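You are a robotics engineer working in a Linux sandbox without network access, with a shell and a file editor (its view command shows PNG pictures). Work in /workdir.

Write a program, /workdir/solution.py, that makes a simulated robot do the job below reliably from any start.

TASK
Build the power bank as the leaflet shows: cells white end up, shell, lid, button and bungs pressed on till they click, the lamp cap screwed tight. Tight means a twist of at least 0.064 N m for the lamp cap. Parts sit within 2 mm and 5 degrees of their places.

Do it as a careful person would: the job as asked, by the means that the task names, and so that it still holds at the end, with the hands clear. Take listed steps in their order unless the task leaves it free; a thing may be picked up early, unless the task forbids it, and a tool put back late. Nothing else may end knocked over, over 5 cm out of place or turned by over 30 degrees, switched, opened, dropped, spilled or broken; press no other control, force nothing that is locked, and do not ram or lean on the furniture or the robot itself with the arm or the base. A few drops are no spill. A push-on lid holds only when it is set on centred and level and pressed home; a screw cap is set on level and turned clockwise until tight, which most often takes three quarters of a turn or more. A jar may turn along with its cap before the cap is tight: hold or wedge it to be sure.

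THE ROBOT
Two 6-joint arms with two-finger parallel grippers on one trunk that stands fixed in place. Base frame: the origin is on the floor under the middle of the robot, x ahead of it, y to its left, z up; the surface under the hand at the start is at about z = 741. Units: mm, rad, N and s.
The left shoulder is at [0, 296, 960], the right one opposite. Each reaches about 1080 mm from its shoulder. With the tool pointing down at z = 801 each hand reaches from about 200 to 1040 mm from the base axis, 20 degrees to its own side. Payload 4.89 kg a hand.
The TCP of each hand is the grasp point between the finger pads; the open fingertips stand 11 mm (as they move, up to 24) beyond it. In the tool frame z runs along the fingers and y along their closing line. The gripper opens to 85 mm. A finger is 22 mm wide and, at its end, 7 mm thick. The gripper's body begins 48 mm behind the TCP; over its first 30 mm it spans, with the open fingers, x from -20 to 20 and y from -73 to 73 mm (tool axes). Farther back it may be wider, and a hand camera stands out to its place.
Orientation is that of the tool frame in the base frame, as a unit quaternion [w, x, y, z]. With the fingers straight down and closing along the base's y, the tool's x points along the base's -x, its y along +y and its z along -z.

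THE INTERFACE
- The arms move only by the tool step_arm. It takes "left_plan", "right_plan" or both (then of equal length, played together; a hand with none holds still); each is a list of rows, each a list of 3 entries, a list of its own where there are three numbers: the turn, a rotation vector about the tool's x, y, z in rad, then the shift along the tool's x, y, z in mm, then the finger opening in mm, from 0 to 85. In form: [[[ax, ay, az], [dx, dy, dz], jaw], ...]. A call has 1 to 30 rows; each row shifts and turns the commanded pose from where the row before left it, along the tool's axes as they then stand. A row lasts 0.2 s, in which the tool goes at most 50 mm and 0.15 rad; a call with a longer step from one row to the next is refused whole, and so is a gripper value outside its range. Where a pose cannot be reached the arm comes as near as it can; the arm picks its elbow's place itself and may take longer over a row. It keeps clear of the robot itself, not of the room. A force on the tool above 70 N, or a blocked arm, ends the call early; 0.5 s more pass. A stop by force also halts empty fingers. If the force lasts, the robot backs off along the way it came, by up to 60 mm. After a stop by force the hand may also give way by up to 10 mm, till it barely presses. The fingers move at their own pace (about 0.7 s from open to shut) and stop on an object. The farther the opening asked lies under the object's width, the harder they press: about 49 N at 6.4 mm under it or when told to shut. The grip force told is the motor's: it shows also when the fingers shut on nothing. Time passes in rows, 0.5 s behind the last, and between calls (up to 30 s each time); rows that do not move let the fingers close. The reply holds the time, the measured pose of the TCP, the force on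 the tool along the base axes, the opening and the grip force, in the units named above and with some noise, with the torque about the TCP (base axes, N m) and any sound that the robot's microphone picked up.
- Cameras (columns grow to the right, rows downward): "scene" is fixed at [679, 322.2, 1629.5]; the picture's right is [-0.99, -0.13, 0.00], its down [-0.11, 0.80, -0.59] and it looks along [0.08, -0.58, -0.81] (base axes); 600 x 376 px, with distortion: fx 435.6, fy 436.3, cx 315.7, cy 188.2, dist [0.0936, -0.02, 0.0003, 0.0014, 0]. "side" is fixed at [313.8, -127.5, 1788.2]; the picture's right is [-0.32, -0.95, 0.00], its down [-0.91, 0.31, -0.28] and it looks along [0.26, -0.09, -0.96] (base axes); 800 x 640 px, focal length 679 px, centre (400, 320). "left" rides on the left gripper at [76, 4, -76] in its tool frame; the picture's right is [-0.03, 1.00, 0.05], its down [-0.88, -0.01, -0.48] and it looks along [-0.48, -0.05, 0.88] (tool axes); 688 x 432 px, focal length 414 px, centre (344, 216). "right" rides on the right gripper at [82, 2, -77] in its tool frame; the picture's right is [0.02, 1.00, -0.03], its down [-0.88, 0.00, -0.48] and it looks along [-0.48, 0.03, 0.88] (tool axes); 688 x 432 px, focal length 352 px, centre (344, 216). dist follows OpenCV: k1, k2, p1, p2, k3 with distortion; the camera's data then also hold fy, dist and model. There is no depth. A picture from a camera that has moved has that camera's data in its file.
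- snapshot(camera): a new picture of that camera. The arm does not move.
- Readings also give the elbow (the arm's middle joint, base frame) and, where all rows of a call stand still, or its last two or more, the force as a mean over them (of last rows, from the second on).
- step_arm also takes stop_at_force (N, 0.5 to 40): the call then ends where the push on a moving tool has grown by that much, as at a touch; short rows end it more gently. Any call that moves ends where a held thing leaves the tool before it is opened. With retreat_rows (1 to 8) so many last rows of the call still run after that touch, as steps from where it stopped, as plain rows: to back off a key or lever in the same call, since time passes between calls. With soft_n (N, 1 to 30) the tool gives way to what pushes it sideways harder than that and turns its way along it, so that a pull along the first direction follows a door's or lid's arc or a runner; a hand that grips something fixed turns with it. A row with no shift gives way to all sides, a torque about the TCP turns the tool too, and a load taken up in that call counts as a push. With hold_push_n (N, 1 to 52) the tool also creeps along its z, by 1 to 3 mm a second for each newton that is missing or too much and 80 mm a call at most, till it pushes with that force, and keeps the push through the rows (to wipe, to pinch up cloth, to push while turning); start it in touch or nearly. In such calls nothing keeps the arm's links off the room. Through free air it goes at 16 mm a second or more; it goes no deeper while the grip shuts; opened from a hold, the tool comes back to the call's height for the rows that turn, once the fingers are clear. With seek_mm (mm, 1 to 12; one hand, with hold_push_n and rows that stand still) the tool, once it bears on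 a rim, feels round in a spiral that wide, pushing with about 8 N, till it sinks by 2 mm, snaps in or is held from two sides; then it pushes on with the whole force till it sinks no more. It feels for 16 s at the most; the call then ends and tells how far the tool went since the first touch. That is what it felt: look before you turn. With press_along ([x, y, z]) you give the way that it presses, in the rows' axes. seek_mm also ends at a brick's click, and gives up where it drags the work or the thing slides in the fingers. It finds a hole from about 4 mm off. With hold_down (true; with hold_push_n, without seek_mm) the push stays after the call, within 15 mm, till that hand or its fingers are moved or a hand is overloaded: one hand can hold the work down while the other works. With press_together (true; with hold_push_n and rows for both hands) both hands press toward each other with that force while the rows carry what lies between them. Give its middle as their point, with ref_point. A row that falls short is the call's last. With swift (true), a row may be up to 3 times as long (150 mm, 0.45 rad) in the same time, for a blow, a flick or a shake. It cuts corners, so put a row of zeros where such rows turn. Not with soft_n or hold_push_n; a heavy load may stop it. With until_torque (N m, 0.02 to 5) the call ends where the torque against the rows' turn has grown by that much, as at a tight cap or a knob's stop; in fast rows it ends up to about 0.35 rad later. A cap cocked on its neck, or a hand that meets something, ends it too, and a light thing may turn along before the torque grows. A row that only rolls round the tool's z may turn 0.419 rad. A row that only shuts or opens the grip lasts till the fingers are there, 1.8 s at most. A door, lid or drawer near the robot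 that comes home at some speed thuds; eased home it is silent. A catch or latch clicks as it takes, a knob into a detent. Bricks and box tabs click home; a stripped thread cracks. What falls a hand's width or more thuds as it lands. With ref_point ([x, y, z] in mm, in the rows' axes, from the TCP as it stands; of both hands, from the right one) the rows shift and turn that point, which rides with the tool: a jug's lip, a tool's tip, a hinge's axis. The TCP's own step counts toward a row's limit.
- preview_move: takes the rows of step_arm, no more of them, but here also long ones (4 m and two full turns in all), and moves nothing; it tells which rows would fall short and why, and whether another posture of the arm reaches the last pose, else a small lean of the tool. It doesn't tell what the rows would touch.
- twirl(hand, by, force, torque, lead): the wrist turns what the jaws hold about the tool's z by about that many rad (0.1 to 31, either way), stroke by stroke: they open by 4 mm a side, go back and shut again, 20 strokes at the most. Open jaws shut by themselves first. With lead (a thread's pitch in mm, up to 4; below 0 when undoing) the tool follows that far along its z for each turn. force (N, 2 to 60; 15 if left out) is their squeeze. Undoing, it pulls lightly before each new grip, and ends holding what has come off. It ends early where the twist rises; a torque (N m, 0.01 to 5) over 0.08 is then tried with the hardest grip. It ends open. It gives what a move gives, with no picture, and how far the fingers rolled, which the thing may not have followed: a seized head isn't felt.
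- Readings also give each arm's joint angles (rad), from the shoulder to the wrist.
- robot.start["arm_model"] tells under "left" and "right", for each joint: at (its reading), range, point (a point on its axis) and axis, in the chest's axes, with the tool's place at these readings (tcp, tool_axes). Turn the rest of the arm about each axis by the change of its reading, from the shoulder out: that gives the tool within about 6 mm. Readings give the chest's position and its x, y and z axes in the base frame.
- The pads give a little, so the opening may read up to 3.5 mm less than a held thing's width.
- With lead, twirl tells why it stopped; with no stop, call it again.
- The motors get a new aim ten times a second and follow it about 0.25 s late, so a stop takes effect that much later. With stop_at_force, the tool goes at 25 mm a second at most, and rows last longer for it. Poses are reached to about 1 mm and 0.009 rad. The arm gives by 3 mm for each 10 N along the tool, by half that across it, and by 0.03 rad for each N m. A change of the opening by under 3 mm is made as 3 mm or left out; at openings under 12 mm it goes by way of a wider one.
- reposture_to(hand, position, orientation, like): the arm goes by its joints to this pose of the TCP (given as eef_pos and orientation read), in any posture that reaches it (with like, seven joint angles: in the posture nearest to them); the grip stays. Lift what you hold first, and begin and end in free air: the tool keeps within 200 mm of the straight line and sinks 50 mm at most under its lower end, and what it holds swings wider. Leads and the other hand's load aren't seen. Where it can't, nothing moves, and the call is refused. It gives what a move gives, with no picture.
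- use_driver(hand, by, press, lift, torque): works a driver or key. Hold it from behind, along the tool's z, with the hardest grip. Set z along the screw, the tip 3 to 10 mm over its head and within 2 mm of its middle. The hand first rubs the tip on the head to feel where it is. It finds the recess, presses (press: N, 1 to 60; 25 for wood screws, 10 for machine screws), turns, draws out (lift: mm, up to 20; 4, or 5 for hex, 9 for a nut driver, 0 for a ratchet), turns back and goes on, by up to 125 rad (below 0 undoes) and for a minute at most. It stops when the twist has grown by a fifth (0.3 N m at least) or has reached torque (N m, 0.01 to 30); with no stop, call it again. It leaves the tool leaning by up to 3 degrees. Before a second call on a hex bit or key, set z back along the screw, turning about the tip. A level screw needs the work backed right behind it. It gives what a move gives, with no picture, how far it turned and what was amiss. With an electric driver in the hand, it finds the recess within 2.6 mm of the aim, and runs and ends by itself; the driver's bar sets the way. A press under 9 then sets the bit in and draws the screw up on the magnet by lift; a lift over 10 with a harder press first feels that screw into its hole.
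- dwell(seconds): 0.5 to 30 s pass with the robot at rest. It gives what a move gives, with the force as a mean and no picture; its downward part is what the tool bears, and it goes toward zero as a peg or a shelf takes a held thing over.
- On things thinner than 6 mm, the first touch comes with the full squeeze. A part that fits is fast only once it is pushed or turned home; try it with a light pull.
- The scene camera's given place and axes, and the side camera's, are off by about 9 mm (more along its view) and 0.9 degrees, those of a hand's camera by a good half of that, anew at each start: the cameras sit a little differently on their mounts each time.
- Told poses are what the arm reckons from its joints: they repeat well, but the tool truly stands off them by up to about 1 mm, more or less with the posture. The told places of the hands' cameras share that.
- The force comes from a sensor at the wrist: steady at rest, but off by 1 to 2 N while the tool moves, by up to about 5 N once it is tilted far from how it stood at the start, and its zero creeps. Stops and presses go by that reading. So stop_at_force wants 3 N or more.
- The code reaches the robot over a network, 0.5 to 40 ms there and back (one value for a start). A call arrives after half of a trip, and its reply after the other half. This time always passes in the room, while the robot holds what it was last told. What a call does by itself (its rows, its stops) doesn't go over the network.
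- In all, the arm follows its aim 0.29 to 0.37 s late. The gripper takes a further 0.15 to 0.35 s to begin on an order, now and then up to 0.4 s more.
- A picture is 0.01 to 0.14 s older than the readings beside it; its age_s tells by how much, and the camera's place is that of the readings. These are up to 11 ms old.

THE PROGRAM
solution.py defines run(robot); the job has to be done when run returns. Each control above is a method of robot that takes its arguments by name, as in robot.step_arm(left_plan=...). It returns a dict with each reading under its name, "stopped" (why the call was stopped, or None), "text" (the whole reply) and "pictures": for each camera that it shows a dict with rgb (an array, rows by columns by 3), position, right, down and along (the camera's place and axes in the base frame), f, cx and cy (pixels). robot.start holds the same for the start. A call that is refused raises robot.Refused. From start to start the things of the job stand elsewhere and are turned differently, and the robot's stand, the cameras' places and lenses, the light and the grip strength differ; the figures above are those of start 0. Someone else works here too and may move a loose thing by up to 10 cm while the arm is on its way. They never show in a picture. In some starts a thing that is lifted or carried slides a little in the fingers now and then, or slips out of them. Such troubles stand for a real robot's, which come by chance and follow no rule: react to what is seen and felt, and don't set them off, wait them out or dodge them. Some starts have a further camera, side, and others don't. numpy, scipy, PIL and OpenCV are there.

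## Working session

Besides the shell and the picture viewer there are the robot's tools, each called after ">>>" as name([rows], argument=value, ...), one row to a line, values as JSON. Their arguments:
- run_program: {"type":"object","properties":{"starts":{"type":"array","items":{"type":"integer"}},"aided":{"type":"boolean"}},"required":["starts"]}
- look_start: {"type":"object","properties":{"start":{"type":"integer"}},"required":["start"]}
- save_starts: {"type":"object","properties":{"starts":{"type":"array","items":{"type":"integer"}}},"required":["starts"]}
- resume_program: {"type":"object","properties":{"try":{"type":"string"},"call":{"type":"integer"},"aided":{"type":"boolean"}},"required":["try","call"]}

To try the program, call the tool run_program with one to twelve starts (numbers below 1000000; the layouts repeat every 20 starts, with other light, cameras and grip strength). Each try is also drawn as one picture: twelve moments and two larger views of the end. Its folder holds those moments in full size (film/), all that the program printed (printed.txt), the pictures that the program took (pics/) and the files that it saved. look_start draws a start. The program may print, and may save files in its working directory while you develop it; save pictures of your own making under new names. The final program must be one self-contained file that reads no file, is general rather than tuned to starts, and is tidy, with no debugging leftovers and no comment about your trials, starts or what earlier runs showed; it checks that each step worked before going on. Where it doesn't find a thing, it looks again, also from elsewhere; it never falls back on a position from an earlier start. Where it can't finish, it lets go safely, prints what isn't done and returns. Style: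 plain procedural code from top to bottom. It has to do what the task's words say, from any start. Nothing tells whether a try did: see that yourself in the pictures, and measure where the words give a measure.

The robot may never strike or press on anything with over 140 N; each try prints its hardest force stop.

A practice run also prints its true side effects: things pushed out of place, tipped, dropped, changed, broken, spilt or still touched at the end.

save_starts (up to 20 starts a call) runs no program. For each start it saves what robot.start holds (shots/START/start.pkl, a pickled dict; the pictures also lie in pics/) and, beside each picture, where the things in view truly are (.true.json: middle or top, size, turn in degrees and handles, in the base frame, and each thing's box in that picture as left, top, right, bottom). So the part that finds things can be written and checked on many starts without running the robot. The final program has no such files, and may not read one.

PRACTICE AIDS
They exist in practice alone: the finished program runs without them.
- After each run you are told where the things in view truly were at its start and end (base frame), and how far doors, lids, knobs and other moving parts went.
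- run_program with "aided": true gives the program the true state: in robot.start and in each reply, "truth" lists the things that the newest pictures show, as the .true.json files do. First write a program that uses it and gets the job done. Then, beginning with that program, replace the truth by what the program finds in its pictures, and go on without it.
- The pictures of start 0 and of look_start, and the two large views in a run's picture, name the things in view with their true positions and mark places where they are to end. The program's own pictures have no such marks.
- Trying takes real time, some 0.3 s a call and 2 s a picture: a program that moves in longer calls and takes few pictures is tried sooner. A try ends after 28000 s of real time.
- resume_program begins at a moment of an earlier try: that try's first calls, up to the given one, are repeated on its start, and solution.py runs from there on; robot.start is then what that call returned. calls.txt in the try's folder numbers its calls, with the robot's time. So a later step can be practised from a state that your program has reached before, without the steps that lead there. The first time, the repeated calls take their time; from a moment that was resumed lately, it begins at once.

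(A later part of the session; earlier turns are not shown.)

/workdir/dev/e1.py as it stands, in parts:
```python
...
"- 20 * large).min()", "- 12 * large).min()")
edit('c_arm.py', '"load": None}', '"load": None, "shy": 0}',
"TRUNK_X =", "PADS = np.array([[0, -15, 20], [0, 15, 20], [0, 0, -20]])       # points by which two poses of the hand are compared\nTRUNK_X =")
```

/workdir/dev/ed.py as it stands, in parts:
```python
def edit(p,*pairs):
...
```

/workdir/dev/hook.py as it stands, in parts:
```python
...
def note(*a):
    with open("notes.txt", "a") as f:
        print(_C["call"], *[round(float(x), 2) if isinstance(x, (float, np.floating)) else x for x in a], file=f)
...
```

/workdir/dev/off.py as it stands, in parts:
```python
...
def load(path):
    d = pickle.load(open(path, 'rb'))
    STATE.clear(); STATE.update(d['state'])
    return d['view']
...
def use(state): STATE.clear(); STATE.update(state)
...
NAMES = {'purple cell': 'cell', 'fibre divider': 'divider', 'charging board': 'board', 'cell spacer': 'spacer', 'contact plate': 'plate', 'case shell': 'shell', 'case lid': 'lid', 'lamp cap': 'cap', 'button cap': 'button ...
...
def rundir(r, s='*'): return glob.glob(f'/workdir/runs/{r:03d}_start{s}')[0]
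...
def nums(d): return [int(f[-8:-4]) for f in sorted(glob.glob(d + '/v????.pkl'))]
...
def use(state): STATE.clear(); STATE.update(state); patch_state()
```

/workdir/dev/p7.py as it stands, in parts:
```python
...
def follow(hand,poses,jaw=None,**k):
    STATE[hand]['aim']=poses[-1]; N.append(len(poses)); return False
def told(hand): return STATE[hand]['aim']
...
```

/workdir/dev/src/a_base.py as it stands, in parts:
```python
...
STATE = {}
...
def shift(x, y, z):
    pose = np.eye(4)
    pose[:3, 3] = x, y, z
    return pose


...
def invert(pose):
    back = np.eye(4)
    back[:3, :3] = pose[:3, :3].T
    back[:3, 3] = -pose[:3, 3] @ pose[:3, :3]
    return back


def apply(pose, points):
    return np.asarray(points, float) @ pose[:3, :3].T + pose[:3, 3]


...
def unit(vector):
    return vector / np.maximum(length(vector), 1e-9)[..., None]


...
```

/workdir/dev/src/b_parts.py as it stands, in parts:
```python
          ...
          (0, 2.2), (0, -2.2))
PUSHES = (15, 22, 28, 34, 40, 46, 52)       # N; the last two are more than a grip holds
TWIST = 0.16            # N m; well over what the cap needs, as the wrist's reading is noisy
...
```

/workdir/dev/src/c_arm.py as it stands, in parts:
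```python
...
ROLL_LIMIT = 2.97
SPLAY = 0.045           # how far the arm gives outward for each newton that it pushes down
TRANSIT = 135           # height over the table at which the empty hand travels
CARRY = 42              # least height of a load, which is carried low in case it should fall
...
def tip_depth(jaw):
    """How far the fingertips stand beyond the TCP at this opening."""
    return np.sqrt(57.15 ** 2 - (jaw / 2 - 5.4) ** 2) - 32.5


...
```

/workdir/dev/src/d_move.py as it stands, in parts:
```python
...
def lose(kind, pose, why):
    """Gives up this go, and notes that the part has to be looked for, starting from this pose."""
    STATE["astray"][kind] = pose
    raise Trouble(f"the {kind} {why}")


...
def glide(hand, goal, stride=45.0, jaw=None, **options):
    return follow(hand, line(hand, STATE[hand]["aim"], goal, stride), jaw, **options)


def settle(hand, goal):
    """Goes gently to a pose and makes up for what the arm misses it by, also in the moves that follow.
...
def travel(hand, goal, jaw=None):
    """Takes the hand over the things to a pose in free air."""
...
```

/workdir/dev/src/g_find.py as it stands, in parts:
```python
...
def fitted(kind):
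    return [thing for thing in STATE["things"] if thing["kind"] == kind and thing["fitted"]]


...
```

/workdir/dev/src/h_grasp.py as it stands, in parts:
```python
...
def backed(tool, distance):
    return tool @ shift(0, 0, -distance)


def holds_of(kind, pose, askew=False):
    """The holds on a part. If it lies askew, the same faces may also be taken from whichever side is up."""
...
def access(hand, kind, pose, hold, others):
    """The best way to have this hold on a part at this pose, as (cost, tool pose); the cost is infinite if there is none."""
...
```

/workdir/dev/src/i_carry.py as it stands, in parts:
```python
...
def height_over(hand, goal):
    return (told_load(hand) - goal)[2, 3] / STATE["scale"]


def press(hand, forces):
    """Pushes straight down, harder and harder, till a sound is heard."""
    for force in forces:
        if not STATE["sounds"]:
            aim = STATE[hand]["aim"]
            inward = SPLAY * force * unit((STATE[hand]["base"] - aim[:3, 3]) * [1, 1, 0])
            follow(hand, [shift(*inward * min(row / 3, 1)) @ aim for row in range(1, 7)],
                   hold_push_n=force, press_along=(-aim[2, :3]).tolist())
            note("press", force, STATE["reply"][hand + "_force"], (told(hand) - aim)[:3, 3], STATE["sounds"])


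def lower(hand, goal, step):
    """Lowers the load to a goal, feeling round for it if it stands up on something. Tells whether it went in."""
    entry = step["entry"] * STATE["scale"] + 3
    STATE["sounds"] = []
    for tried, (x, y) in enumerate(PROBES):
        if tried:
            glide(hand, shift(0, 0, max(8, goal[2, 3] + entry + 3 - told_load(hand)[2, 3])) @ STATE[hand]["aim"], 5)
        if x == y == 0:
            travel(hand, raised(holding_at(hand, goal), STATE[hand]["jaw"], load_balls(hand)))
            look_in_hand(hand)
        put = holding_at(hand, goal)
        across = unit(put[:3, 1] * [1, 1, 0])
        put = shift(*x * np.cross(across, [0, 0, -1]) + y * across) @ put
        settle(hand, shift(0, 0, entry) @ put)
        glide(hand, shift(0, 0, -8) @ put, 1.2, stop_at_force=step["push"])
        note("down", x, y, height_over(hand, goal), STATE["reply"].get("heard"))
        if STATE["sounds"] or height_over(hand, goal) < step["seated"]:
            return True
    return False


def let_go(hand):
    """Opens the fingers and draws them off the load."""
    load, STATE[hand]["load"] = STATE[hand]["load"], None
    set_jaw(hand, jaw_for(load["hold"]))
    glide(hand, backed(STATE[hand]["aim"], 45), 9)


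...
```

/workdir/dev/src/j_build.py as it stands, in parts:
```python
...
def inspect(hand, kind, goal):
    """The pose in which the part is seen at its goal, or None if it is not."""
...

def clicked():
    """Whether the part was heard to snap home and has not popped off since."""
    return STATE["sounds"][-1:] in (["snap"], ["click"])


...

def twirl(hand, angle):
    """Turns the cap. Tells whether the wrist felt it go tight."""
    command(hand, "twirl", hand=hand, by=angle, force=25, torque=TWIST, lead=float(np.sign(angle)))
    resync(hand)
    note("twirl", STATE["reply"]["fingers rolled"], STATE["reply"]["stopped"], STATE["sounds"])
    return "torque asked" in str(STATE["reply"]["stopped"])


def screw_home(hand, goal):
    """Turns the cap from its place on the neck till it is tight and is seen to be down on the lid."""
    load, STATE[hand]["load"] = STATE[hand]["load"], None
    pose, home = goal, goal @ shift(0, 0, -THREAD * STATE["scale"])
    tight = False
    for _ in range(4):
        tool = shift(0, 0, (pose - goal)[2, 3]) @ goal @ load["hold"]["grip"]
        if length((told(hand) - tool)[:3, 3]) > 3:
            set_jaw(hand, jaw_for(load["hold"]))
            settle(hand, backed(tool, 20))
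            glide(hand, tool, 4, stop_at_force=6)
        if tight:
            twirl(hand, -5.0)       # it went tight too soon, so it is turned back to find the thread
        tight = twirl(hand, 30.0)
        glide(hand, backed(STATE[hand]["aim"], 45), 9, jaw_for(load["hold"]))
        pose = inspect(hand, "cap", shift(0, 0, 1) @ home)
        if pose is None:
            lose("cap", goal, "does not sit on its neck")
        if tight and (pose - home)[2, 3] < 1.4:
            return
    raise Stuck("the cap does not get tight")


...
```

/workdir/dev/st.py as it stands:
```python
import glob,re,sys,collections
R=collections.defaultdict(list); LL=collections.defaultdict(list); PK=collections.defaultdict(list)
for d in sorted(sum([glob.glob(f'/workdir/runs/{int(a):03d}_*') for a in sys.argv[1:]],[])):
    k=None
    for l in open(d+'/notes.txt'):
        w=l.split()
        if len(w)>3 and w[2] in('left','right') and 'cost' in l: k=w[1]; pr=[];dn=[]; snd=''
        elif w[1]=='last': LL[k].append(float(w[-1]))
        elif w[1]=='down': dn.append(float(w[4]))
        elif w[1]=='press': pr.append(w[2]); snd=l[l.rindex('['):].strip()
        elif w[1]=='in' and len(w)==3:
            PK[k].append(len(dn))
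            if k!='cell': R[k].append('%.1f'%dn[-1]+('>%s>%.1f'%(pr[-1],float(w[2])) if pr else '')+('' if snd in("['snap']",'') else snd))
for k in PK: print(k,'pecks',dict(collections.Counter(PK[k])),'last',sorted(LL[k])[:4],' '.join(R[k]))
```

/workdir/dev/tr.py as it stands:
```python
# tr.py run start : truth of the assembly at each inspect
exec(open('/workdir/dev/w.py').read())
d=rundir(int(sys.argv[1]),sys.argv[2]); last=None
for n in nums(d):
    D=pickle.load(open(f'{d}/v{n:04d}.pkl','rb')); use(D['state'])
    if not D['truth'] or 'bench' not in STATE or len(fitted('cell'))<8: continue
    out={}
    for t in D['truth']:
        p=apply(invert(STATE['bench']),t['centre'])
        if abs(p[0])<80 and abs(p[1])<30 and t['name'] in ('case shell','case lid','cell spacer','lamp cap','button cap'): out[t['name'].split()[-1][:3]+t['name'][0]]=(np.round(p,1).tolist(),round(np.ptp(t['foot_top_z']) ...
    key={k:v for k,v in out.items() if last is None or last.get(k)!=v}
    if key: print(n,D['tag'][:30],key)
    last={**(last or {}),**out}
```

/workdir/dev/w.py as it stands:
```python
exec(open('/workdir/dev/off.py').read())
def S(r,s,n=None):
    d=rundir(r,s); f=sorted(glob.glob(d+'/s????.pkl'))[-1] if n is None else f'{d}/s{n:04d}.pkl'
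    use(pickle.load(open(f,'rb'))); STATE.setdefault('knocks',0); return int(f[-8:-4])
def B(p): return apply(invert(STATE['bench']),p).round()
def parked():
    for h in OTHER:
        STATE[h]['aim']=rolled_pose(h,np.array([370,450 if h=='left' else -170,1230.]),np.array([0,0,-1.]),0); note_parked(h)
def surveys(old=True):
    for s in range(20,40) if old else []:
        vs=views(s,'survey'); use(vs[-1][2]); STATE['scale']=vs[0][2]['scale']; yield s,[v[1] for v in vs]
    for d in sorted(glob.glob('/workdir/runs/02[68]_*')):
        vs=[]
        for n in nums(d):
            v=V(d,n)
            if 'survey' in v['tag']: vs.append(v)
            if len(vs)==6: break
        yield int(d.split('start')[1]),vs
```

```bash
cd /workdir/dev && cat z.py show.py; sed -n '/^60[4-9] /p;/^6[12][0-9] /p;/^63[0-2] /p' ../runs/031_start116/log.txt | sed "s/, 'press_along[^}]*//" | cut -c1-210; python3 tr.py 31 116 | head -20 | cut -c1-260
```

```text
# z.py run start cols n:x,y,r ...   zoomed crops
exec(open('/workdir/dev/off.py').read())
d=rundir(int(sys.argv[1]),sys.argv[2]); ims=[]
for a in sys.argv[4:]:
    n,_,c=a.partition(':'); v=V(d,int(n)); im=bgr(v)
    if c:
        c=[float(q) for q in c.split(',')]
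        if len(c)==4: c=[*project(v,np.array(c[:3])),c[3]]
        x,y,r=c; k=160/r; im=cv2.warpAffine(im,np.array([[k,0,-(x-r)*k],[0,k,-(y-r)*k]]),(320,320),flags=cv2.INTER_CUBIC)
    ims.append(label(im,n))
sheet(ims,int(sys.argv[3]))
# show.py run start cols scale n1 n2 ...
exec(open('/workdir/dev/off.py').read())
d=rundir(int(sys.argv[1]),sys.argv[2]); ns=[int(a) for a in sys.argv[5:]]
ims=[label(bgr(V(d,n)),n) for n in ns]; sheet(ims,int(sys.argv[3]),sc=float(sys.argv[4]))
604 step_ r {'stop_at_force': 4} 1087.8 [762.4, -120.5, 862.6] F [-0.7, -0.3, 1.8] M [0.03, 0.0, 0.03] o 11.9 55.9 stopped in row 8 (right hand): the force on the tool changed by as much as was asked; the comma
605 step_ r {'hold_push_n': 22} 1089.6 [762.0, -120.8, 860.0] F [-0.7, -0.6, 21.0] M [0.06, 0.02, 0.02] o 11.9 55.8 
606 step_ r {'hold_push_n': 28} 1091.4 [762.1, -120.7, 859.8] F [-0.3, -0.5, 27.6] M [0.07, 0.03, 0.03] o 11.9 56.2 
607 step_ r {'hold_push_n': 34} 1093.2 [761.6, -120.9, 859.7] F [0.5, -0.7, 33.3] M [0.12, -0.01, 0.04] o 11.9 56.2 
608 step_ r {'hold_push_n': 40} 1095.0 [760.6, -121.3, 859.5] F [2.7, 0.6, 40.0] M [0.05, -0.08, 0.03] o 11.9 55.4 
609 step_ r  1097.2 [761.2, -121.0, 860.2] F [0.1, -0.4, 0.7] M [0.06, 0.01, 0.02] o 23.4 0.0 
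610 step_ r  1099.0 [756.7, -122.5, 884.0] F [-0.2, -0.4, 0.8] M [0.06, -0.05, 0.01] o 23.4 0.2 
611 step_ r  1101.3 [758.9, -121.5, 886.2] F [0.1, -0.8, 0.8] M [0.12, 0.01, 0.0] o 3.1 0.0 
612 step_ r  1103.1 [762.2, -120.5, 906.6] F [-0.3, -0.5, 0.0] M [0.06, -0.03, 0.0] o 3.1 0.0 
613 step_ r {'stop_at_force': 8} 1104.9 [762.1, -120.6, 877.9] F [0.2, -0.7, 1.9] M [0.11, 0.02, 0.01] o 3.1 0.1 
614 step_ r {'stop_at_force': 5} 1108.3 [762.3, -120.7, 867.3] F [-0.4, -0.3, 2.4] M [0.04, -0.01, 0.03] o 0.0 5.8 stopped in row 15 (right hand): the force on the tool changed by as much as was asked; the comm
615 step_ r {'hold_push_n': 15} 1110.1 [762.3, -120.7, 866.9] F [-0.5, -0.4, 16.3] M [-0.01, 0.05, 0.03] o 0.0 5.8 
616 step_ r {'hold_push_n': 22} 1111.9 [762.4, -121.1, 866.8] F [-0.5, -0.3, 23.5] M [0.01, 0.02, 0.02] o 0.0 5.7 
617 step_ r {'hold_push_n': 28} 1113.7 [762.1, -121.0, 866.8] F [0.7, -0.2, 29.0] M [0.04, -0.01, 0.03] o 0.0 5.8 
618 step_ r {'hold_push_n': 34} 1115.5 [761.0, -121.3, 866.7] F [2.7, 0.8, 32.8] M [0.04, -0.08, 0.03] o 0.0 5.2 
619 step_ r {'hold_push_n': 40} 1117.3 [760.8, -121.4, 866.6] F [4.2, 1.4, 39.8] M [0.06, -0.13, 0.02] o 0.0 6.0 
620 step_ r {'hold_push_n': 46} 1119.1 [760.0, -121.4, 865.7] F [6.5, 4.9, 44.1] M [0.16, -0.11, 0.02] o 0.0 5.6 heard: snap, pop
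621 step_ r  1120.3 [756.3, -123.0, 872.4] F [0.0, -0.7, 1.3] M [0.09, 0.0, -0.01] o 3.1 0.1 stopped in row 4 (right hand): the held thing left the tool; the commanded pose is now the measured one
622 step_ r  1122.1 [762.4, -120.7, 906.2] F [-0.4, -0.9, 1.1] M [0.12, -0.09, 0.0] o 3.1 0.1 
623 step_ r {'stop_at_force': 8} 1123.9 [762.3, -120.6, 877.8] F [-0.2, 0.2, 1.6] M [-0.02, -0.04, 0.02] o 3.1 0.0 
624 step_ r {'stop_at_force': 5} 1127.2 [762.9, -120.6, 867.5] F [0.1, -0.1, 1.6] M [0.04, 0.03, 0.01] o 3.1 0.0 stopped in row 14 (right hand): the force on the tool changed by as much as was asked; the comman
625 step_ r {'hold_push_n': 15} 1129.0 [762.9, -120.3, 866.1] F [-1.1, 0.5, 16.0] M [0.09, 0.08, 0.02] o 0.0 6.2 
626 step_ r {'hold_push_n': 22} 1130.8 [762.7, -120.6, 866.0] F [0.0, 1.9, 21.5] M [0.08, 0.11, 0.01] o 0.0 5.9 
627 step_ r {'hold_push_n': 28} 1132.6 [762.5, -120.7, 866.0] F [2.4, 0.7, 27.3] M [0.08, 0.09, 0.02] o 0.0 5.5 
628 step_ r {'hold_push_n': 34} 1134.4 [761.8, -121.1, 865.7] F [4.0, 1.1, 34.2] M [0.16, 0.06, 0.03] o 0.0 5.8 
629 step_ r {'hold_push_n': 40} 1136.2 [761.6, -121.1, 865.7] F [4.2, 1.7, 39.5] M [0.09, 0.02, 0.04] o 0.0 5.6 
630 step_ r {'hold_push_n': 46} 1138.0 [760.4, -122.0, 865.9] F [6.0, 2.4, 46.4] M [0.11, 0.0, 0.06] o 0.0 6.3 
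631 step_ r {'hold_push_n': 52} 1139.8 [759.4, -122.6, 865.8] F [7.2, 3.8, 53.0] M [0.19, -0.04, 0.03] o 0.0 5.5 
632 step_ r  1141.2 [755.9, -123.3, 872.2] F [0.0, -0.6, 0.8] M [0.07, 0.0, 0.0] o 3.1 0.0 stopped in row 5 (right hand): the held thing left the tool; the commanded pose is now the measured one
361 look_in_hand/lower/fit_part {'spac': ([-15.9, 1.0, 124.7], np.float64(16.0))}
374 close_looks/inspect/fit_part {'spac': ([-17.0, 0.2, 75.7], np.float64(16.0))}
462 look_in_hand/lower/fit_part {'shec': ([1.1, -0.6, 155.7], np.float64(79.0))}
481 close_looks/inspect/fit_part {'spac': ([-16.9, 1.2, 75.7], np.float64(16.0)), 'shec': ([0.2, 0.5, 51.7], np.float64(79.0))}
498 look_in_hand/lower/fit_part {'lidc': ([0.2, 0.5, 125.7], np.float64(17.0))}
513 close_looks/inspect/fit_part {'lidc': ([0.2, 0.5, 93.7], np.float64(17.0))}
527 look_in_hand/lower/fit_part {'capb': ([5.3, 0.7, 133.7], np.float64(10.0))}
542 close_looks/inspect/fit_part {'capb': ([5.3, 0.7, 101.7], np.float64(10.0))}
556 look_in_hand/lower/fit_part {'capl': ([-41.4, -0.1, 146.7], np.float64(16.0))}
562 close_looks/inspect/screw_home {'spac': ([-17.0, 0.2, 75.7], np.float64(16.0)), 'capl': ([-41.2, 0.9, 104.7], np.float64(15.0))}
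577 close_looks/inspect/screw_home {'capl': ([-41.4, -0.1, 104.7], np.float64(15.0))}
635 look_at/look_round/search {'shec': ([0.2, 0.5, 52.7], np.float64(79.0)), 'lidc': ([0.2, 0.5, 94.7], np.float64(16.0)), 'capl': ([-41.4, -0.1, 105.7], np.float64(15.0)), 'capb': ([5.3, 0.7, 103.7], np.float64(9.0))}
683 look_in_hand/lower/fit_part {'shec': ([1.2, 0.3, 52.7], np.float64(79.0)), 'lidc': ([1.2, 0.3, 94.7], np.float64(16.0)), 'capl': ([-40.4, -0.2, 105.7], np.float64(15.0))}
712 look_in_hand/lower/set_down {'shec': ([0.2, 0.5, 52.7], np.float64(79.0)), 'lidc': ([0.2, 0.5, 94.7], np.float64(16.0)), 'capl': ([-41.4, -0.1, 105.7], np.float64(15.0))}
759 look_in_hand/lower/fit_part {'capl': ([-41.2, 0.9, 105.7], np.float64(15.0))}
788 look_in_hand/lower/set_down {'capl': ([-41.4, -0.1, 105.7], np.float64(15.0))}
835 look_in_hand/lower/fit_part {'shec': ([0.4, 1.5, 52.7], np.float64(79.0)), 'lidc': ([0.4, 1.5, 94.7], np.float64(16.0)), 'capl': ([-41.2, 0.9, 105.7], np.float64(15.0))}
864 look_in_hand/lower/set_down {'shec': ([0.2, 0.5, 52.7], np.float64(79.0)), 'lidc': ([0.2, 0.5, 94.7], np.float64(16.0))}
893 look_in_hand/lower/fit_part {'spac': ([-16.9, 1.2, 75.7], np.float64(16.0))}
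910 look_in_hand/lower/fit_part {'shec': ([0.4, 1.5, 52.7], np.float64(79.0)), 'lidc': ([0.4, 1.5, 94.7], np.float64(16.0))}
```

```bash
cd /workdir/dev && ls ../runs/031_start116/v0[56]* | xargs -n1 basename | tr '\n' ' '; python3 z.py 31 116 4 577:785,-112,840,90 598:787,-116,860,90 635:785,-105,840,70 637:785,-105,840,70 642:785,-112,845,70 644:785,-112,845,70 646:785,-112,845,70 648:785,-112,845,70
```

```text
v0513.pkl v0515.pkl v0517.pkl v0519.pkl v0523.pkl v0527.pkl v0542.pkl v0544.pkl v0546.pkl v0548.pkl v0552.pkl v0556.pkl v0562.pkl v0564.pkl v0577.pkl v0579.pkl v0581.pkl v0583.pkl v0594.pkl v0598.pkl v0635.pkl v0637.pkl v0639.pkl v0642.pkl v0644.pkl v0646.pkl v0648.pkl v0650.pkl v0652.pkl v0657.pkl v0661.pkl v0666.pkl v0683.pkl 
```

View /workdir/dev/v.png

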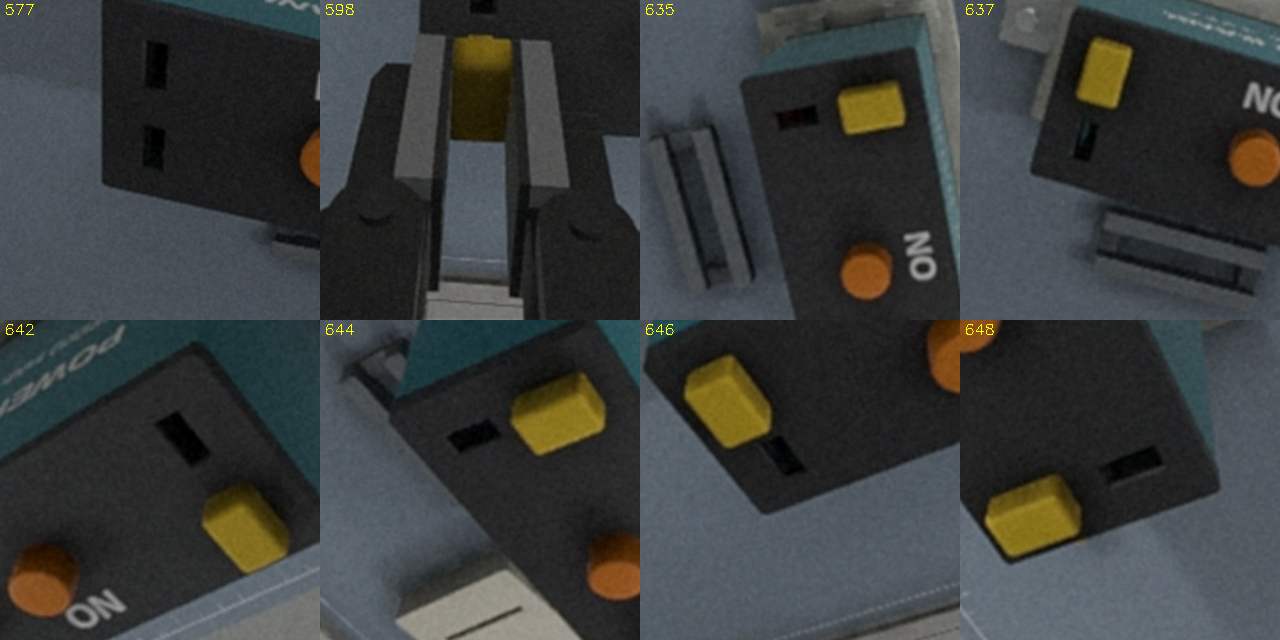

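```bash
cd /workdir/runs && for f in $(grep -l "heard:.*pop" */log.txt); do echo "== $f"; grep -B2 -A3 "heard:.*pop" $f | sed "s/, 'press_along[^}]*//; s/stopped in row.*the commanded[^|]*/STOP/" | cut -c1-190 | head -14; done; grep -h "^[0-9]* " 031_start116/calls.txt | sed -n '607,610p' | cut -c1-600
```

```text
== 026_start74/log.txt
573 step_ r {'hold_push_n': 25} 1032.5 [667.5, -333.5, 874.3] F [-5.4, -0.4, 25.1] M [0.02, 0.26, 0.02] o 11.6 50.5 
574 step_ r {'hold_push_n': 35} 1034.4 [667.4, -333.4, 874.1] F [-6.0, -1.4, 35.8] M [0.02, 0.31, 0.01] o 11.6 50.7 
575 step_ r {'hold_push_n': 45} 1036.3 [667.6, -333.8, 870.7] F [-6.5, 0.3, 42.5] M [-0.01, 0.16, 0.02] o 11.6 51.0 heard: snap, pop
576 step_ r  1038.2 [668.6, -334.1, 871.4] F [0.9, -0.6, 0.0] M [0.07, 0.12, 0.0] o 23.6 0.1 heard: snap
577 step_ r  1039.9 [666.3, -333.6, 897.0] F [0.8, 0.0, -0.8] M [-0.01, 0.11, 0.0] o 23.6 0.0 
578 step_ r  1044.8 [666.1, -333.4, 921.7] F [0.5, -0.3, -0.3] M [0.02, 0.07, 0.0] o 85.2 0.1 
== 028_start87/log.txt
636 step_ r {'hold_push_n': 22} 1190.5 [603.6, -434.1, 857.3] F [-4.1, -1.5, 7.7] M [-0.06, -0.09, 0.01] o 11.2 50.0 the right tool went since the first touch: [0.5, 1.0, 0.2]
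637 step_ r {'hold_push_n': 30} 1192.3 [604.1, -434.4, 856.8] F [-8.0, -1.5, 30.8] M [-0.14, 0.01, 0.02] o 11.2 50.1 
638 step_ r {'hold_push_n': 40} 1194.2 [605.3, -434.4, 855.1] F [-8.0, -1.5, 39.4] M [-0.09, -0.02, 0.01] o 11.2 49.6 heard: snap, pop
639 step_ r  1196.3 [605.5, -435.4, 856.8] F [-1.4, 0.5, -0.2] M [-0.1, -0.16, -0.02] o 22.8 0.1 
640 step_ r  1197.9 [603.9, -432.9, 883.9] F [-1.1, 0.4, 0.0] M [-0.05, -0.14, -0.02] o 22.8 0.0 
641 step_ r  1202.4 [604.7, -433.1, 909.1] F [-1.2, 0.2, 0.2] M [-0.02, -0.15, -0.03] o 85.0 0.0 
== 028_start92/log.txt
544 step_ r  889.8 [698.5, 26.6, 867.3] F [0.0, 0.5, 1.2] M [-0.1, 0.04, -0.01] o 26.4 59.5 
545 step_ r {'stop_at_force': 3} 891.8 [699.0, 25.8, 862.9] F [0.1, 0.5, 1.4] M [-0.14, 0.02, -0.01] o 26.4 59.9 STOP
546 twirl r {'hand': 'right', 'by': 15.0, 'force': 25, 'torque': 0.16, 'lead': 1.0} 934.2 [692.4, 24.5, 872.2] F [-0.3, 0.1, 1.3] M [-0.1, 0.05, -0.02] o 0.0 48.2 heard: pop | fingers rolled
547 step_ r  935.6 [692.4, 24.5, 872.2] F [0.3, 0.5, 0.7] M [-0.1, 0.08, 0.0] o 38.7 0.1 
548 step_ r  937.4 [684.9, 20.4, 915.6] F [0.0, 0.7, 0.8] M [-0.11, 0.05, -0.02] o 38.7 0.0 
549 step_ r  941.8 [680.0, 18.3, 940.2] F [0.1, 0.9, 0.7] M [-0.14, 0.06, -0.03] o 85.2 0.0 
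--
632 step_ r {'hold_push_n': 15} 1059.5 [731.5, -61.2, 859.5] F [-0.2, -0.4, 16.0] M [-0.15, 0.06, 0.0] o 11.6 59.3 
633 step_ r {'hold_push_n': 22} 1076.3 [731.6, -66.4, 860.0] F [0.0, 7.2, 8.6] M [0.06, 0.07, -0.03] o 11.6 60.0 the right tool went since the first touch: [-0.1, -5.4, 0.6]
634 step_ r {'hold_push_n': 30} 1078.1 [732.3, -67.1, 858.6] F [-2.4, 4.5, 27.9] M [-0.02, 0.32, -0.01] o 11.6 59.8 heard: snap, pop
635 step_ r  1080.3 [732.4, -67.5, 859.2] F [0.1, 0.9, 0.8] M [-0.15, 0.04, 0.0] o 23.1 0.0 
636 step_ r  1082.1 [730.8, -69.4, 888.9] F [0.1, 0.9, 0.5] M [-0.14, 0.04, 0.01] o 23.1 0.0 
637 step_ r  1086.5 [730.7, -69.8, 913.9] F [0.2, 0.6, 0.7] M [-0.09, 0.06, 0.0] o 84.8 0.1 
== 029_start96/log.txt
617 step_ r {'hold_push_n': 28} 1132.7 [785.7, -118.0, 860.9] F [1.2, 0.7, 27.6] M [-0.01, -0.04, 0.01] o 12.0 53.4 
618 step_ r {'hold_push_n': 34} 1134.6 [785.2, -117.9, 860.7] F [4.1, 0.8, 32.5] M [0.0, -0.06, 0.02] o 12.0 53.7 
619 step_ r {'hold_push_n': 40} 1136.5 [785.0, -118.0, 859.5] F [7.0, 3.1, 38.5] M [0.03, -0.14, 0.02] o 12.0 53.4 heard: snap, pop
620 step_ r  1138.6 [785.4, -117.7, 859.7] F [-0.1, 0.1, 0.1] M [-0.01, -0.02, 0.02] o 23.7 0.0 heard: snap
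621 step_ r  1140.5 [779.6, -119.9, 882.7] F [-0.1, 0.3, -0.5] M [-0.05, -0.02, 0.0] o 23.7 0.0 
622 step_ r  1144.8 [779.4, -119.8, 907.7] F [-0.7, 0.2, -0.2] M [-0.02, -0.11, 0.0] o 84.8 0.1 
== 031_start116/log.txt
618 step_ r {'hold_push_n': 34} 1115.5 [761.0, -121.3, 866.7] F [2.7, 0.8, 32.8] M [0.04, -0.08, 0.03] o 0.0 5.2 
619 step_ r {'hold_push_n': 40} 1117.3 [760.8, -121.4, 866.6] F [4.2, 1.4, 39.8] M [0.06, -0.13, 0.02] o 0.0 6.0 
620 step_ r {'hold_push_n': 46} 1119.1 [760.0, -121.4, 865.7] F [6.5, 4.9, 44.1] M [0.16, -0.11, 0.02] o 0.0 5.6 heard: snap, pop
621 step_ r  1120.3 [756.3, -123.0, 872.4] F [0.0, -0.7, 1.3] M [0.09, 0.0, -0.01] o 3.1 0.1 STOP
622 step_ r  1122.1 [762.4, -120.7, 906.2] F [-0.4, -0.9, 1.1] M [0.12, -0.09, 0.0] o 3.1 0.1 
623 step_ r {'stop_at_force': 8} 1123.9 [762.3, -120.6, 877.8] F [-0.2, 0.2, 1.6] M [-0.02, -0.04, 0.02] o 3.1 0.0 
607 1093.2 s step_arm
608 1095.0 s step_arm
609 1097.2 s step_arm
610 1099.0 s step_arm
```

```bash
cd /workdir/dev && cat > tr.py <<'EOF'
# tr.py run start [from] : truth heights of the assembly at each picture
exec(open('/workdir/dev/w.py').read())
d=rundir(int(sys.argv[1]),sys.argv[2]); last=None
for n in nums(d):
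    D=pickle.load(open(f'{d}/v{n:04d}.pkl','rb')); use(D['state'])
    if not D['truth'] or 'bench' not in STATE or len(fitted('cell'))<8 or n<int((sys.argv[3:]or[0])[0]): continue
    out={}; cz=[]
    for t in D['truth']:
        p=apply(invert(STATE['bench']),t['centre'])
        if abs(p[0])<80 and abs(p[1])<30:
            if t['name']=='purple cell': cz.append(p[2])
            elif t['name'] in ('case shell','case lid','cell spacer','lamp cap','button cap'): out[NAMES[t['name']]]='%d..%d'%tuple(t['foot_top_z'])
    if cz: out['cells']='%.1f'%np.mean(cz)
    key={k:v for k,v in out.items() if last is None or last.get(k)!=v}
    if key: print(n,D['tag'].split('/')[1],*[f'{k} {v}' for k,v in key.items()])
    last={**(last or {}),**out}
EOF
for a in "31 116 470" "28 87 450" "28 92 450" "29 96 450" "26 74 450"; do echo "== $a"; python3 tr.py $a | head -14; done
```

```text
== 31 116 470
481 inspect spacer 804..820 shell 748..827 cells 43.7
498 lower lid 854..871
513 inspect lid 821..838
527 lower button 865..875
542 inspect button 833..843
556 lower cap 875..891
562 inspect cap 834..849
577 inspect cap 833..848
635 look_round shell 749..828 lid 823..839 cap 835..850 button 835..844
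1133 look_round spacer 804..825 shell 749..834 lid 822..845 cap 835..852 button 837..848 cells 46.2
1259 lower cap 836..852 cells 46.4
1288 lower cap 836..853 cells 46.5
== 28 87 450
457 fit_part spacer 803..818 shell 751..825 cells 42.0
461 insert lid 851..867
472 inspect lid 819..835
505 insert button 861..870
513 inspect button 830..840
527 insert cap 871..885
542 inspect cap 830..844
643 inspect shell 752..826 lid 820..836 cap 831..846 button 831..841
== 28 92 450
459 inspect spacer 803..818 shell 748..825 cells 42.3
480 insert lid 850..868
490 inspect lid 819..835
511 insert button 862..871
520 inspect button 830..840
536 insert cap 871..886
550 inspect shell 749..826 lid 820..838 cap 835..850 button 833..842
611 inspect shell 748..825 lid 819..837 cap 833..848 button 831..841
639 inspect shell 749..826 lid 820..838 cap 835..850 button 833..842
== 29 96 450
452 inspect spacer 804..820 shell 748..827 cells 43.2
466 lower lid 855..872
477 inspect lid 821..838
494 lower button 865..875
511 inspect button 833..843
526 lower cap 874..890
535 inspect cap 834..849
551 inspect cap 833..848
== 26 74 450
```

```bash
cd /workdir/dev && cat mkresume.py; sed -n '/^3[67][0-9] /p;/^47[3-9] /p;/^50[7-9] /p;/^51[0-1] /p' ../runs/031_start116/log.txt | sed "s/, 'press_along[^}]*//; s/stopped in row.*the commanded[^|]*/STOP/" | cut -c1-150 | tail -19;  sed -n '/^473 /p' ../runs/031_start116/log.txt
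```

```text
import sys,glob
d=glob.glob(f'/workdir/runs/{int(sys.argv[1]):03d}_start'+(sys.argv[3] if len(sys.argv)>3 else '*'))[0]; n=int(sys.argv[2])
open('/workdir/dev/resume.py','w').write('\n_RESUME = (%d, %r)\n'%(n,open(f'{d}/s{n:04d}.pkl','rb').read()))
370 step_ r {'stop_at_force': 8} 624.2 [763.0, -46.9, 827.5] F [0.1, 0.2, 1.8] M [0.0, 0.02, 0.01] o 48.3 56.2 STOP
371 step_ r  625.2 [762.9, -46.9, 827.4] F [0.0, -0.1, 1.9] M [0.02, -0.01, 0.01] o 60.9 0.0 
372 step_ r  627.0 [762.7, -46.7, 872.5] F [0.2, -0.2, -0.2] M [0.03, 0.02, -0.01] o 60.9 0.1 
373 step_ r  630.6 [762.6, -47.4, 897.3] F [0.1, -0.4, 0.6] M [0.06, 0.01, 0.0] o 84.7 0.1 
375 step_ r  634.2 [762.6, -47.3, 897.3] F [0.2, 0.3, 0.8] M [-0.05, 0.02, 0.0] o 84.7 0.1 
377 step_ r  639.4 [821.5, 111.0, 903.1] F [-0.6, 0.2, 1.0] M [-0.07, -0.07, -0.05] o 84.7 0.0 
379 step_ r  643.2 [828.6, 146.5, 818.7] F [-0.2, -0.3, 0.8] M [-0.01, -0.01, 0.0] o 84.7 0.0 
473 step_ r {'stop_at_force': 10} 804.7 [766.0, -63.9, 828.6] F [0.5, -0.5, 2.1] M [0.08, 0.05, 0.0] o 54.2 55.3 STOP
474 step_ r {'hold_push_n': 22} 806.5 [766.1, -63.7, 828.3] F [-1.1, -1.0, 22.9] M [-0.01, 0.3, 0.04] o 54.2 55.8 
475 step_ r {'hold_push_n': 28} 808.3 [766.0, -63.6, 828.0] F [-0.3, -0.5, 27.4] M [-0.03, 0.24, 0.03] o 54.2 56.2 
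476 step_ r {'hold_push_n': 34} 810.1 [765.6, -63.6, 827.1] F [1.1, 1.5, 33.8] M [0.0, 0.4, 0.01] o 54.2 55.6 heard: snap
477 step_ r  811.7 [765.9, -63.8, 826.3] F [0.0, -0.2, 1.4] M [0.02, -0.02, 0.01] o 66.5 0.1 
478 step_ r  813.5 [762.1, -65.8, 854.2] F [-0.1, -0.7, 0.4] M [0.11, -0.02, -0.01] o 66.5 0.1 
479 step_ r  817.3 [762.0, -65.6, 880.0] F [0.1, -0.6, 0.7] M [0.1, 0.01, -0.02] o 85.0 0.0 
507 step_ r {'stop_at_force': 8} 855.9 [765.8, -63.9, 848.8] F [0.1, 0.2, 2.7] M [-0.01, -0.02, -0.01] o 54.2 55.3 STOP
508 step_ r {'hold_push_n': 22} 857.7 [765.8, -63.6, 847.8] F [-1.6, -0.4, 22.3] M [-0.12, 0.15, -0.02] o 54.2 55.5 heard: snap
509 step_ r  859.3 [765.9, -63.7, 846.6] F [0.0, 0.0, 1.3] M [0.0, 0.0, 0.0] o 66.5 0.1 
510 step_ r  860.9 [764.5, -64.1, 881.6] F [0.1, -0.3, -0.1] M [0.05, 0.0, -0.03] o 66.5 0.0 
511 step_ r  865.0 [764.7, -63.9, 906.4] F [-0.1, -0.6, 0.7] M [0.09, -0.03, -0.02] o 85.0 0.0 
473 step_ r {'stop_at_force': 10} 804.7 [766.0, -63.9, 828.6] F [0.5, -0.5, 2.1] M [0.08, 0.05, 0.0] o 54.2 55.3 stopped in row 9 (right hand): the force on the tool changed by as much as was asked; the commanded pose now lies on the row's line, as far along as the tool got
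```

```bash
cd /workdir/dev
python3 - <<'EOF'
from ed import edit
edit('c_arm.py','''SPLAY = 0.045           # how far the arm gives outward for each newton that it pushes down
''','''SPLAY = 0.074           # how far the arm gives outward for each newton that it pushes down
GIVE = 0.25             # how far it is moved for each newton that pushes it sideways
''')
edit('i_carry.py',('def press(hand','def lower(hand'),'''def press(hand, forces):
    """Pushes straight down, harder and harder till a sound is heard, and eases off.

    The hand gives way sideways, since a slanting push would pry the case off the holder.
    """
    zero, heard, pushing = np.array(STATE["reply"][hand + "_force"]), len(STATE["sounds"]), 0
    for force in forces + (3,):
        if len(STATE["sounds"]) == heard or force < pushing:
            aim = STATE[hand]["aim"]
            inward = unit((STATE[hand]["base"] - aim[:3, 3]) * [1, 1, 0])
            aside = SPLAY * (force - pushing) * inward + GIVE * (STATE["reply"][hand + "_force"] - zero) * [1, 1, 0]
            follow(hand, [shift(*aside * min(row / 3, 1)) @ aim for row in range(1, 7)],
                   hold_push_n=force, press_along=(-aim[2, :3]).tolist())
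            pushing = force
            note("press", force, STATE["reply"][hand + "_force"], (told(hand) - aim)[:3, 3], STATE["sounds"])


''')
edit('j_build.py',('def clicked():','def twirl('),'''def clicks():
    """How many more parts were heard to snap home than to pop off."""
    return len(STATE["sounds"]) - 2 * STATE["sounds"].count("pop")


def push_on(hand, kind, pose):
    """Pushes on a part's top with the fingertips."""
    hold = holds_of(kind, pose)[0]
    jaw = hold["width"] * STATE["scale"] - 8
    _, tool = access(hand, kind, pose, hold, STATE["things"])
    if tool is not None:
        tool[2, 3] = pose[2, 3] + hold["high"] * STATE["scale"] + tip_depth(jaw)
        travel(hand, backed(tool, 40), jaw)
        settle(hand, backed(tool, 12))
        glide(hand, backed(tool, -5), 1.2, stop_at_force=5)
        press(hand, PUSHES)
        glide(hand, backed(tool, 40), 9)


def reseat_case(hand, wanted):
    """Presses the lid down again if something popped, and fewer clicks than wanted have made up for it."""
    for lid in fitted("lid"):
        if "pop" in STATE["sounds"] and clicks() < wanted:
            push_on(hand, "lid", lid["pose"])


def click_home(hand, kind, goal):
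    """Presses the load on and lets go. If it has not clicked by then, the fingertips push on its top."""
    if clicks() < 1:
        press(hand, PUSHES[:-2])
    note("in", height_over(hand, goal))
    let_go(hand)
    for _ in range(2):
        reseat_case(hand, 1)
        if clicks() < 1:
            push_on(hand, kind, goal)
    reseat_case(hand, 1)
    if clicks() < 1:
        pose = inspect(hand, kind, goal)
        if pose is None or (pose - goal)[2, 3] > 1:
            lose(kind, goal, "did not click")
        print(f"the {kind} is seen to be down in its place, though no click was heard")


''',
'''        if tight and (pose - home)[2, 3] < 1.4:
            return
''','''        if tight and (pose - home)[2, 3] < 1.4:
            return
''',
'''        pose = inspect(hand, "cap", shift(0, 0, 1) @ home)
''','''        reseat_case(hand, 0)
        pose = inspect(hand, "cap", shift(0, 0, 1) @ home)
''')
edit('b_parts.py','PUSHES = (15, 22, 28, 34, 40, 46, 52)       #','PUSHES = (14, 22, 28, 34, 40, 46, 52)       #')
EOF
ls ../runs/031_start116/s0[45]*; python3 mkresume.py 31 579 116 && ./build.sh hook.py resume.py
```

```text
../runs/031_start116/s0404.pkl
../runs/031_start116/s0425.pkl
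../runs/031_start116/s0450.pkl
../runs/031_start116/s0483.pkl
../runs/031_start116/s0515.pkl
../runs/031_start116/s0544.pkl
../runs/031_start116/s0579.pkl
```

>>> resume_program(try="031_start116", call=579, aided=true)

```text
start 116: the program ran to its end; ended at 1185 s after 85 calls; force stops 0; side effects: none; picture: runs/032_start116/film.png
truly, at the start (base frame, mm): purple cell middle [585.0, 81.0, 768.0], turned 88.0 degrees; purple cell middle [669.0, 216.0, 772.0], turned -74.0 degrees; purple cell middle [634.0, 170.0, 772.0], turned -2.0 degrees; purple cell middle [675.0, 177.0, 772.0], turned 59.0 degrees; purple cell middle [640.0, 131.0, 772.0], turned 46.0 degrees; purple cell middle [682.0, 138.0, 772.0], turned -15.0 degrees; purple cell middle [647.0, 92.0, 772.0], turned 138.0 degrees; purple cell middle [913.0, -144.0, 768.0], turned -81.0 degrees; fibre divider middle [857.0, 87.0, 771.0], turned -74.0 degrees; charging board middle [868.0, 46.0, 776.0], turned -74.0 degrees; cell spacer middle [848.0, -54.0, 755.0], turned 106.0 degrees; contact plate middle [836.0, 179.0, 741.0], turned -101.0 degrees; case shell middle [989.0, -366.0, 763.0], turned 158.0 degrees; case lid middle [828.0, -261.0, 745.0], turned -78.0 degrees; lamp cap middle [650.0, -180.0, 744.0], turned 119.0 degrees; button cap middle [923.0, -278.0, 741.0], turned 89.0 degrees
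truly, at the end (base frame, mm): purple cell middle [745.0, -12.0, 780.0], turned 82.0 degrees; purple cell middle [749.0, -36.0, 780.0], turned -36.0 degrees; purple cell middle [778.0, -57.0, 780.0], turned -83.0 degrees; purple cell middle [775.0, -32.0, 780.0], turned -22.0 degrees; purple cell middle [757.0, -85.0, 780.0], turned 85.0 degrees; purple cell middle [752.0, -61.0, 780.0], turned 38.0 degrees; purple cell middle [782.0, -81.0, 780.0], turned 72.0 degrees; purple cell middle [770.0, -8.0, 780.0], turned -87.0 degrees; fibre divider middle [772.0, -103.0, 779.0], turned -81.0 degrees; charging board middle [774.0, -121.0, 784.0], turned -81.0 degrees; cell spacer middle [763.0, -47.0, 812.0], turned 99.0 degrees; contact plate middle [763.0, -47.0, 819.0], turned 99.0 degrees; case shell middle [766.0, -64.0, 788.0], turned 99.0 degrees; case lid middle [766.0, -64.0, 830.0], turned -81.0 degrees; lamp cap middle [760.0, -23.0, 841.0], turned 85.0 degrees; button cap middle [767.0, -69.0, 838.0], turned 106.0 degrees
left: 0
```

```bash
cd /workdir/dev && cut -c1-150 ../runs/032_start116/notes.txt; sed -n '/^60[4-9] /p;/^61[0-9] /p' ../runs/032_start116/log.txt | sed "s/, 'press_along[^}]*//; s/stopped in row.*the commanded[^|]*/STOP/" | cut -c1-150
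```

```text
583 bung right 0 0 cost 1.12 share 1.0 [ 0.1 -0.8  0.6  0.   0.   0.3] z 0.55
594 last look 0.94
595 grip -0.09 [-0.1, -0.6, 1.4]
598 in hand 0.86 0.93 [ 0.  -0.  -0.2  0. ] 
607 down 0 0 0.81 None
608 press 14 [0.7, -0.7, 13.0] [-0.2 -0.1 -0.3] []
609 press 22 [-1.0, -1.3, 20.5] [ 0.1  0.  -0.1] []
610 press 28 [-0.2, -0.7, 27.9] [-0.1  0.  -0.1] []
611 press 34 [0.7, -0.4, 33.4] [-0.2  0.2  0.2] []
612 press 40 [-0.8, -0.6, 40.9] [ 0.   0.  -0.1] []
613 press 3 [0.5, -0.6, 3.9] [0.2 0.1 0.6] []
613 in 1.01
620 press 14 [-0.2, 0.2, 13.1] [-0.2 -0.1 -0.3] []
621 press 22 [-0.1, 0.1, 21.9] [-0.2  0.  -0.2] []
622 press 28 [-1.3, -0.1, 29.3] [0.2 0.  0. ] []
623 press 34 [-0.8, -0.1, 35.0] [ 0.2 -0.2 -0.1] []
624 press 40 [-0.3, 0.7, 40.2] [-0.2 -0.4 -0.3] []
625 press 46 [-0.9, 1.1, 45.7] [-0.3 -0.1 -1. ] ['snap']
626 press 3 [0.3, -0.7, 3.6] [0.6 0.8 0.8] ['snap']
631 SEEN bung 0.97 [ 0.3  0.4  0.   0.   0.  -0.7]
635 bung right 0 0 cost 1.28 share 1.0 [-0.2 -1.2  0.5  0.   0.   3.5] z 0.43
639 last look 1.0
640 grip -0.09 [-0.1, -0.2, 1.7]
643 in hand 1.0 1.0 [-0.   0.  -0.1  0. ] 
652 down 0 0 3.52 None
653 press 14 [0.3, -0.4, 13.2] [-1.  -0.7 -3.1] []
654 press 22 [-1.1, -0.9, 20.9] [ 0.8  0.  -0.2] []
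655 press 28 [0.7, -2.2, 27.2] [-0.2 -0.2 -0.8] ['snap']
656 press 3 [-0.2, -0.2, 1.5] [0.1 0.2 0.3] ['snap']
656 in -0.31
662 SEEN bung 1.0 [0.3 0.2 0.4 0.  0.  0. ]
604 step_ r  1086.5 [762.7, -120.9, 867.8] F [-0.5, -0.3, 0.7] M [0.04, -0.08, 0.02] o 11.9 55.3 
605 step_ r  1087.3 [762.2, -119.8, 868.7] F [0.1, -0.4, 1.1] M [0.06, 0.01, 0.02] o 11.9 56.1 
606 step_ r  1088.1 [762.9, -120.8, 867.8] F [-0.8, -0.2, 1.0] M [0.04, -0.12, 0.03] o 11.9 55.4 
607 step_ r {'stop_at_force': 4} 1090.6 [762.9, -121.0, 861.0] F [0.4, -0.4, 2.3] M [0.07, 0.07, 0.03] o 11.9 55.8 STOP
608 step_ r {'hold_push_n': 14} 1092.4 [762.7, -121.1, 860.7] F [0.7, -0.7, 13.0] M [0.12, 0.02, 0.03] o 11.9 55.3 
609 step_ r {'hold_push_n': 22} 1094.2 [762.8, -121.1, 860.6] F [-1.0, -1.3, 20.5] M [0.11, 0.06, 0.04] o 11.9 55.4 
610 step_ r {'hold_push_n': 28} 1096.0 [762.7, -121.1, 860.5] F [-0.2, -0.7, 27.9] M [0.06, 0.07, 0.03] o 11.9 56.0 
611 step_ r {'hold_push_n': 34} 1097.8 [762.5, -120.9, 860.7] F [0.7, -0.4, 33.4] M [0.06, 0.07, 0.03] o 11.9 55.9 
612 step_ r {'hold_push_n': 40} 1099.6 [762.5, -120.9, 860.6] F [-0.8, -0.6, 40.9] M [0.02, 0.06, 0.03] o 11.9 55.5 
613 step_ r {'hold_push_n': 3} 1101.4 [762.7, -120.8, 861.2] F [0.5, -0.6, 3.9] M [0.1, 0.07, 0.02] o 11.9 55.9 
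614 step_ r  1102.6 [762.7, -120.8, 860.2] F [0.2, -0.4, 1.2] M [0.06, 0.02, 0.03] o 23.4 0.1 
615 step_ r  1104.4 [761.7, -121.1, 905.3] F [0.6, -0.1, 0.7] M [0.01, 0.07, 0.0] o 23.4 0.0 
616 step_ r  1106.8 [762.9, -120.9, 905.7] F [0.0, -0.1, 0.4] M [0.02, -0.02, 0.01] o 3.1 0.0 
617 step_ r {'stop_at_force': 8} 1108.6 [762.6, -120.8, 877.3] F [-0.1, -0.7, 1.6] M [0.09, -0.04, 0.01] o 3.1 0.0 
618 step_ r  1109.4 [762.5, -120.8, 878.3] F [-0.2, -0.4, 1.1] M [0.06, -0.04, 0.01] o 3.1 0.1 
619 step_ r {'stop_at_force': 5} 1112.8 [762.2, -120.9, 867.3] F [-0.4, 0.3, 2.2] M [-0.03, -0.07, 0.03] o 0.0 5.0 STOP
```

```bash
cd /workdir/dev && python3 st.py 31 | cut -c1-420; python3 z.py 31 114 4 404:788,-328,762,150 427:805,-295,755,110 429:805,-295,755,110 431:805,-295,755,110 433:805,-295,755,110 441:805,-295,755,170
```

```text
shell pecks {1: 10, 3: 1} last [0.45, 0.45, 0.46, 0.56] -0.3>28>-1.6 0.1>34>-1.0 0.5>22>-0.9 1.1>34>-1.9 -3.8>34>-5.0 0.7>28>-0.8 0.6>22>-1.2 -8.9>34>-12.4 0.3>28>-0.7 -0.4>28>-1.6 0.5>34>-1.0
lid pecks {1: 9, 2: 2} last [0.71, 0.73, 0.74, 0.74] 1.3>28>-0.3 1.1>22>0.1 2.4>22>-1.2 0.7>22>-0.6 1.8>22>0.2 0.6>22>-1.0 1.0>28>-0.4 1.0>22>-0.7 0.5>22>-1.1 -0.4>22>-1.6 0.9>22>-0.1
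button pecks {1: 10} last [0.0, 0.7, 0.87, 0.88] 0.9>22>-0.3 0.8>28>-0.7 1.3>22>0.1 1.0>22>-0.6 0.9>22>-0.3 1.7>28>0.2 0.9>28>-0.4 1.1>22>-0.2 0.6>22>-0.6 0.7>22>-0.5
bung pecks {1: 19} last [0.89, 0.89, 0.89, 0.89] 3.9>34>-0.9 4.8>34>-0.7 1.2>22>-0.3 0.6>40>-1.6 4.6>22>-0.4 4.5>34>-0.9 1.1>28>-0.7 1.1>34>-0.8 3.1>40>-1.2 0.9>22>-0.8 0.4>28>-1.4 -0.3>28>-2.0 3.2>28>-1.1 3.3>22>-1.1 5.2>34>-0.7 5.5>34>-0.6 4.8>28>-1.1 4.3>34>-1.6 2.8>40>-0.3[]
```

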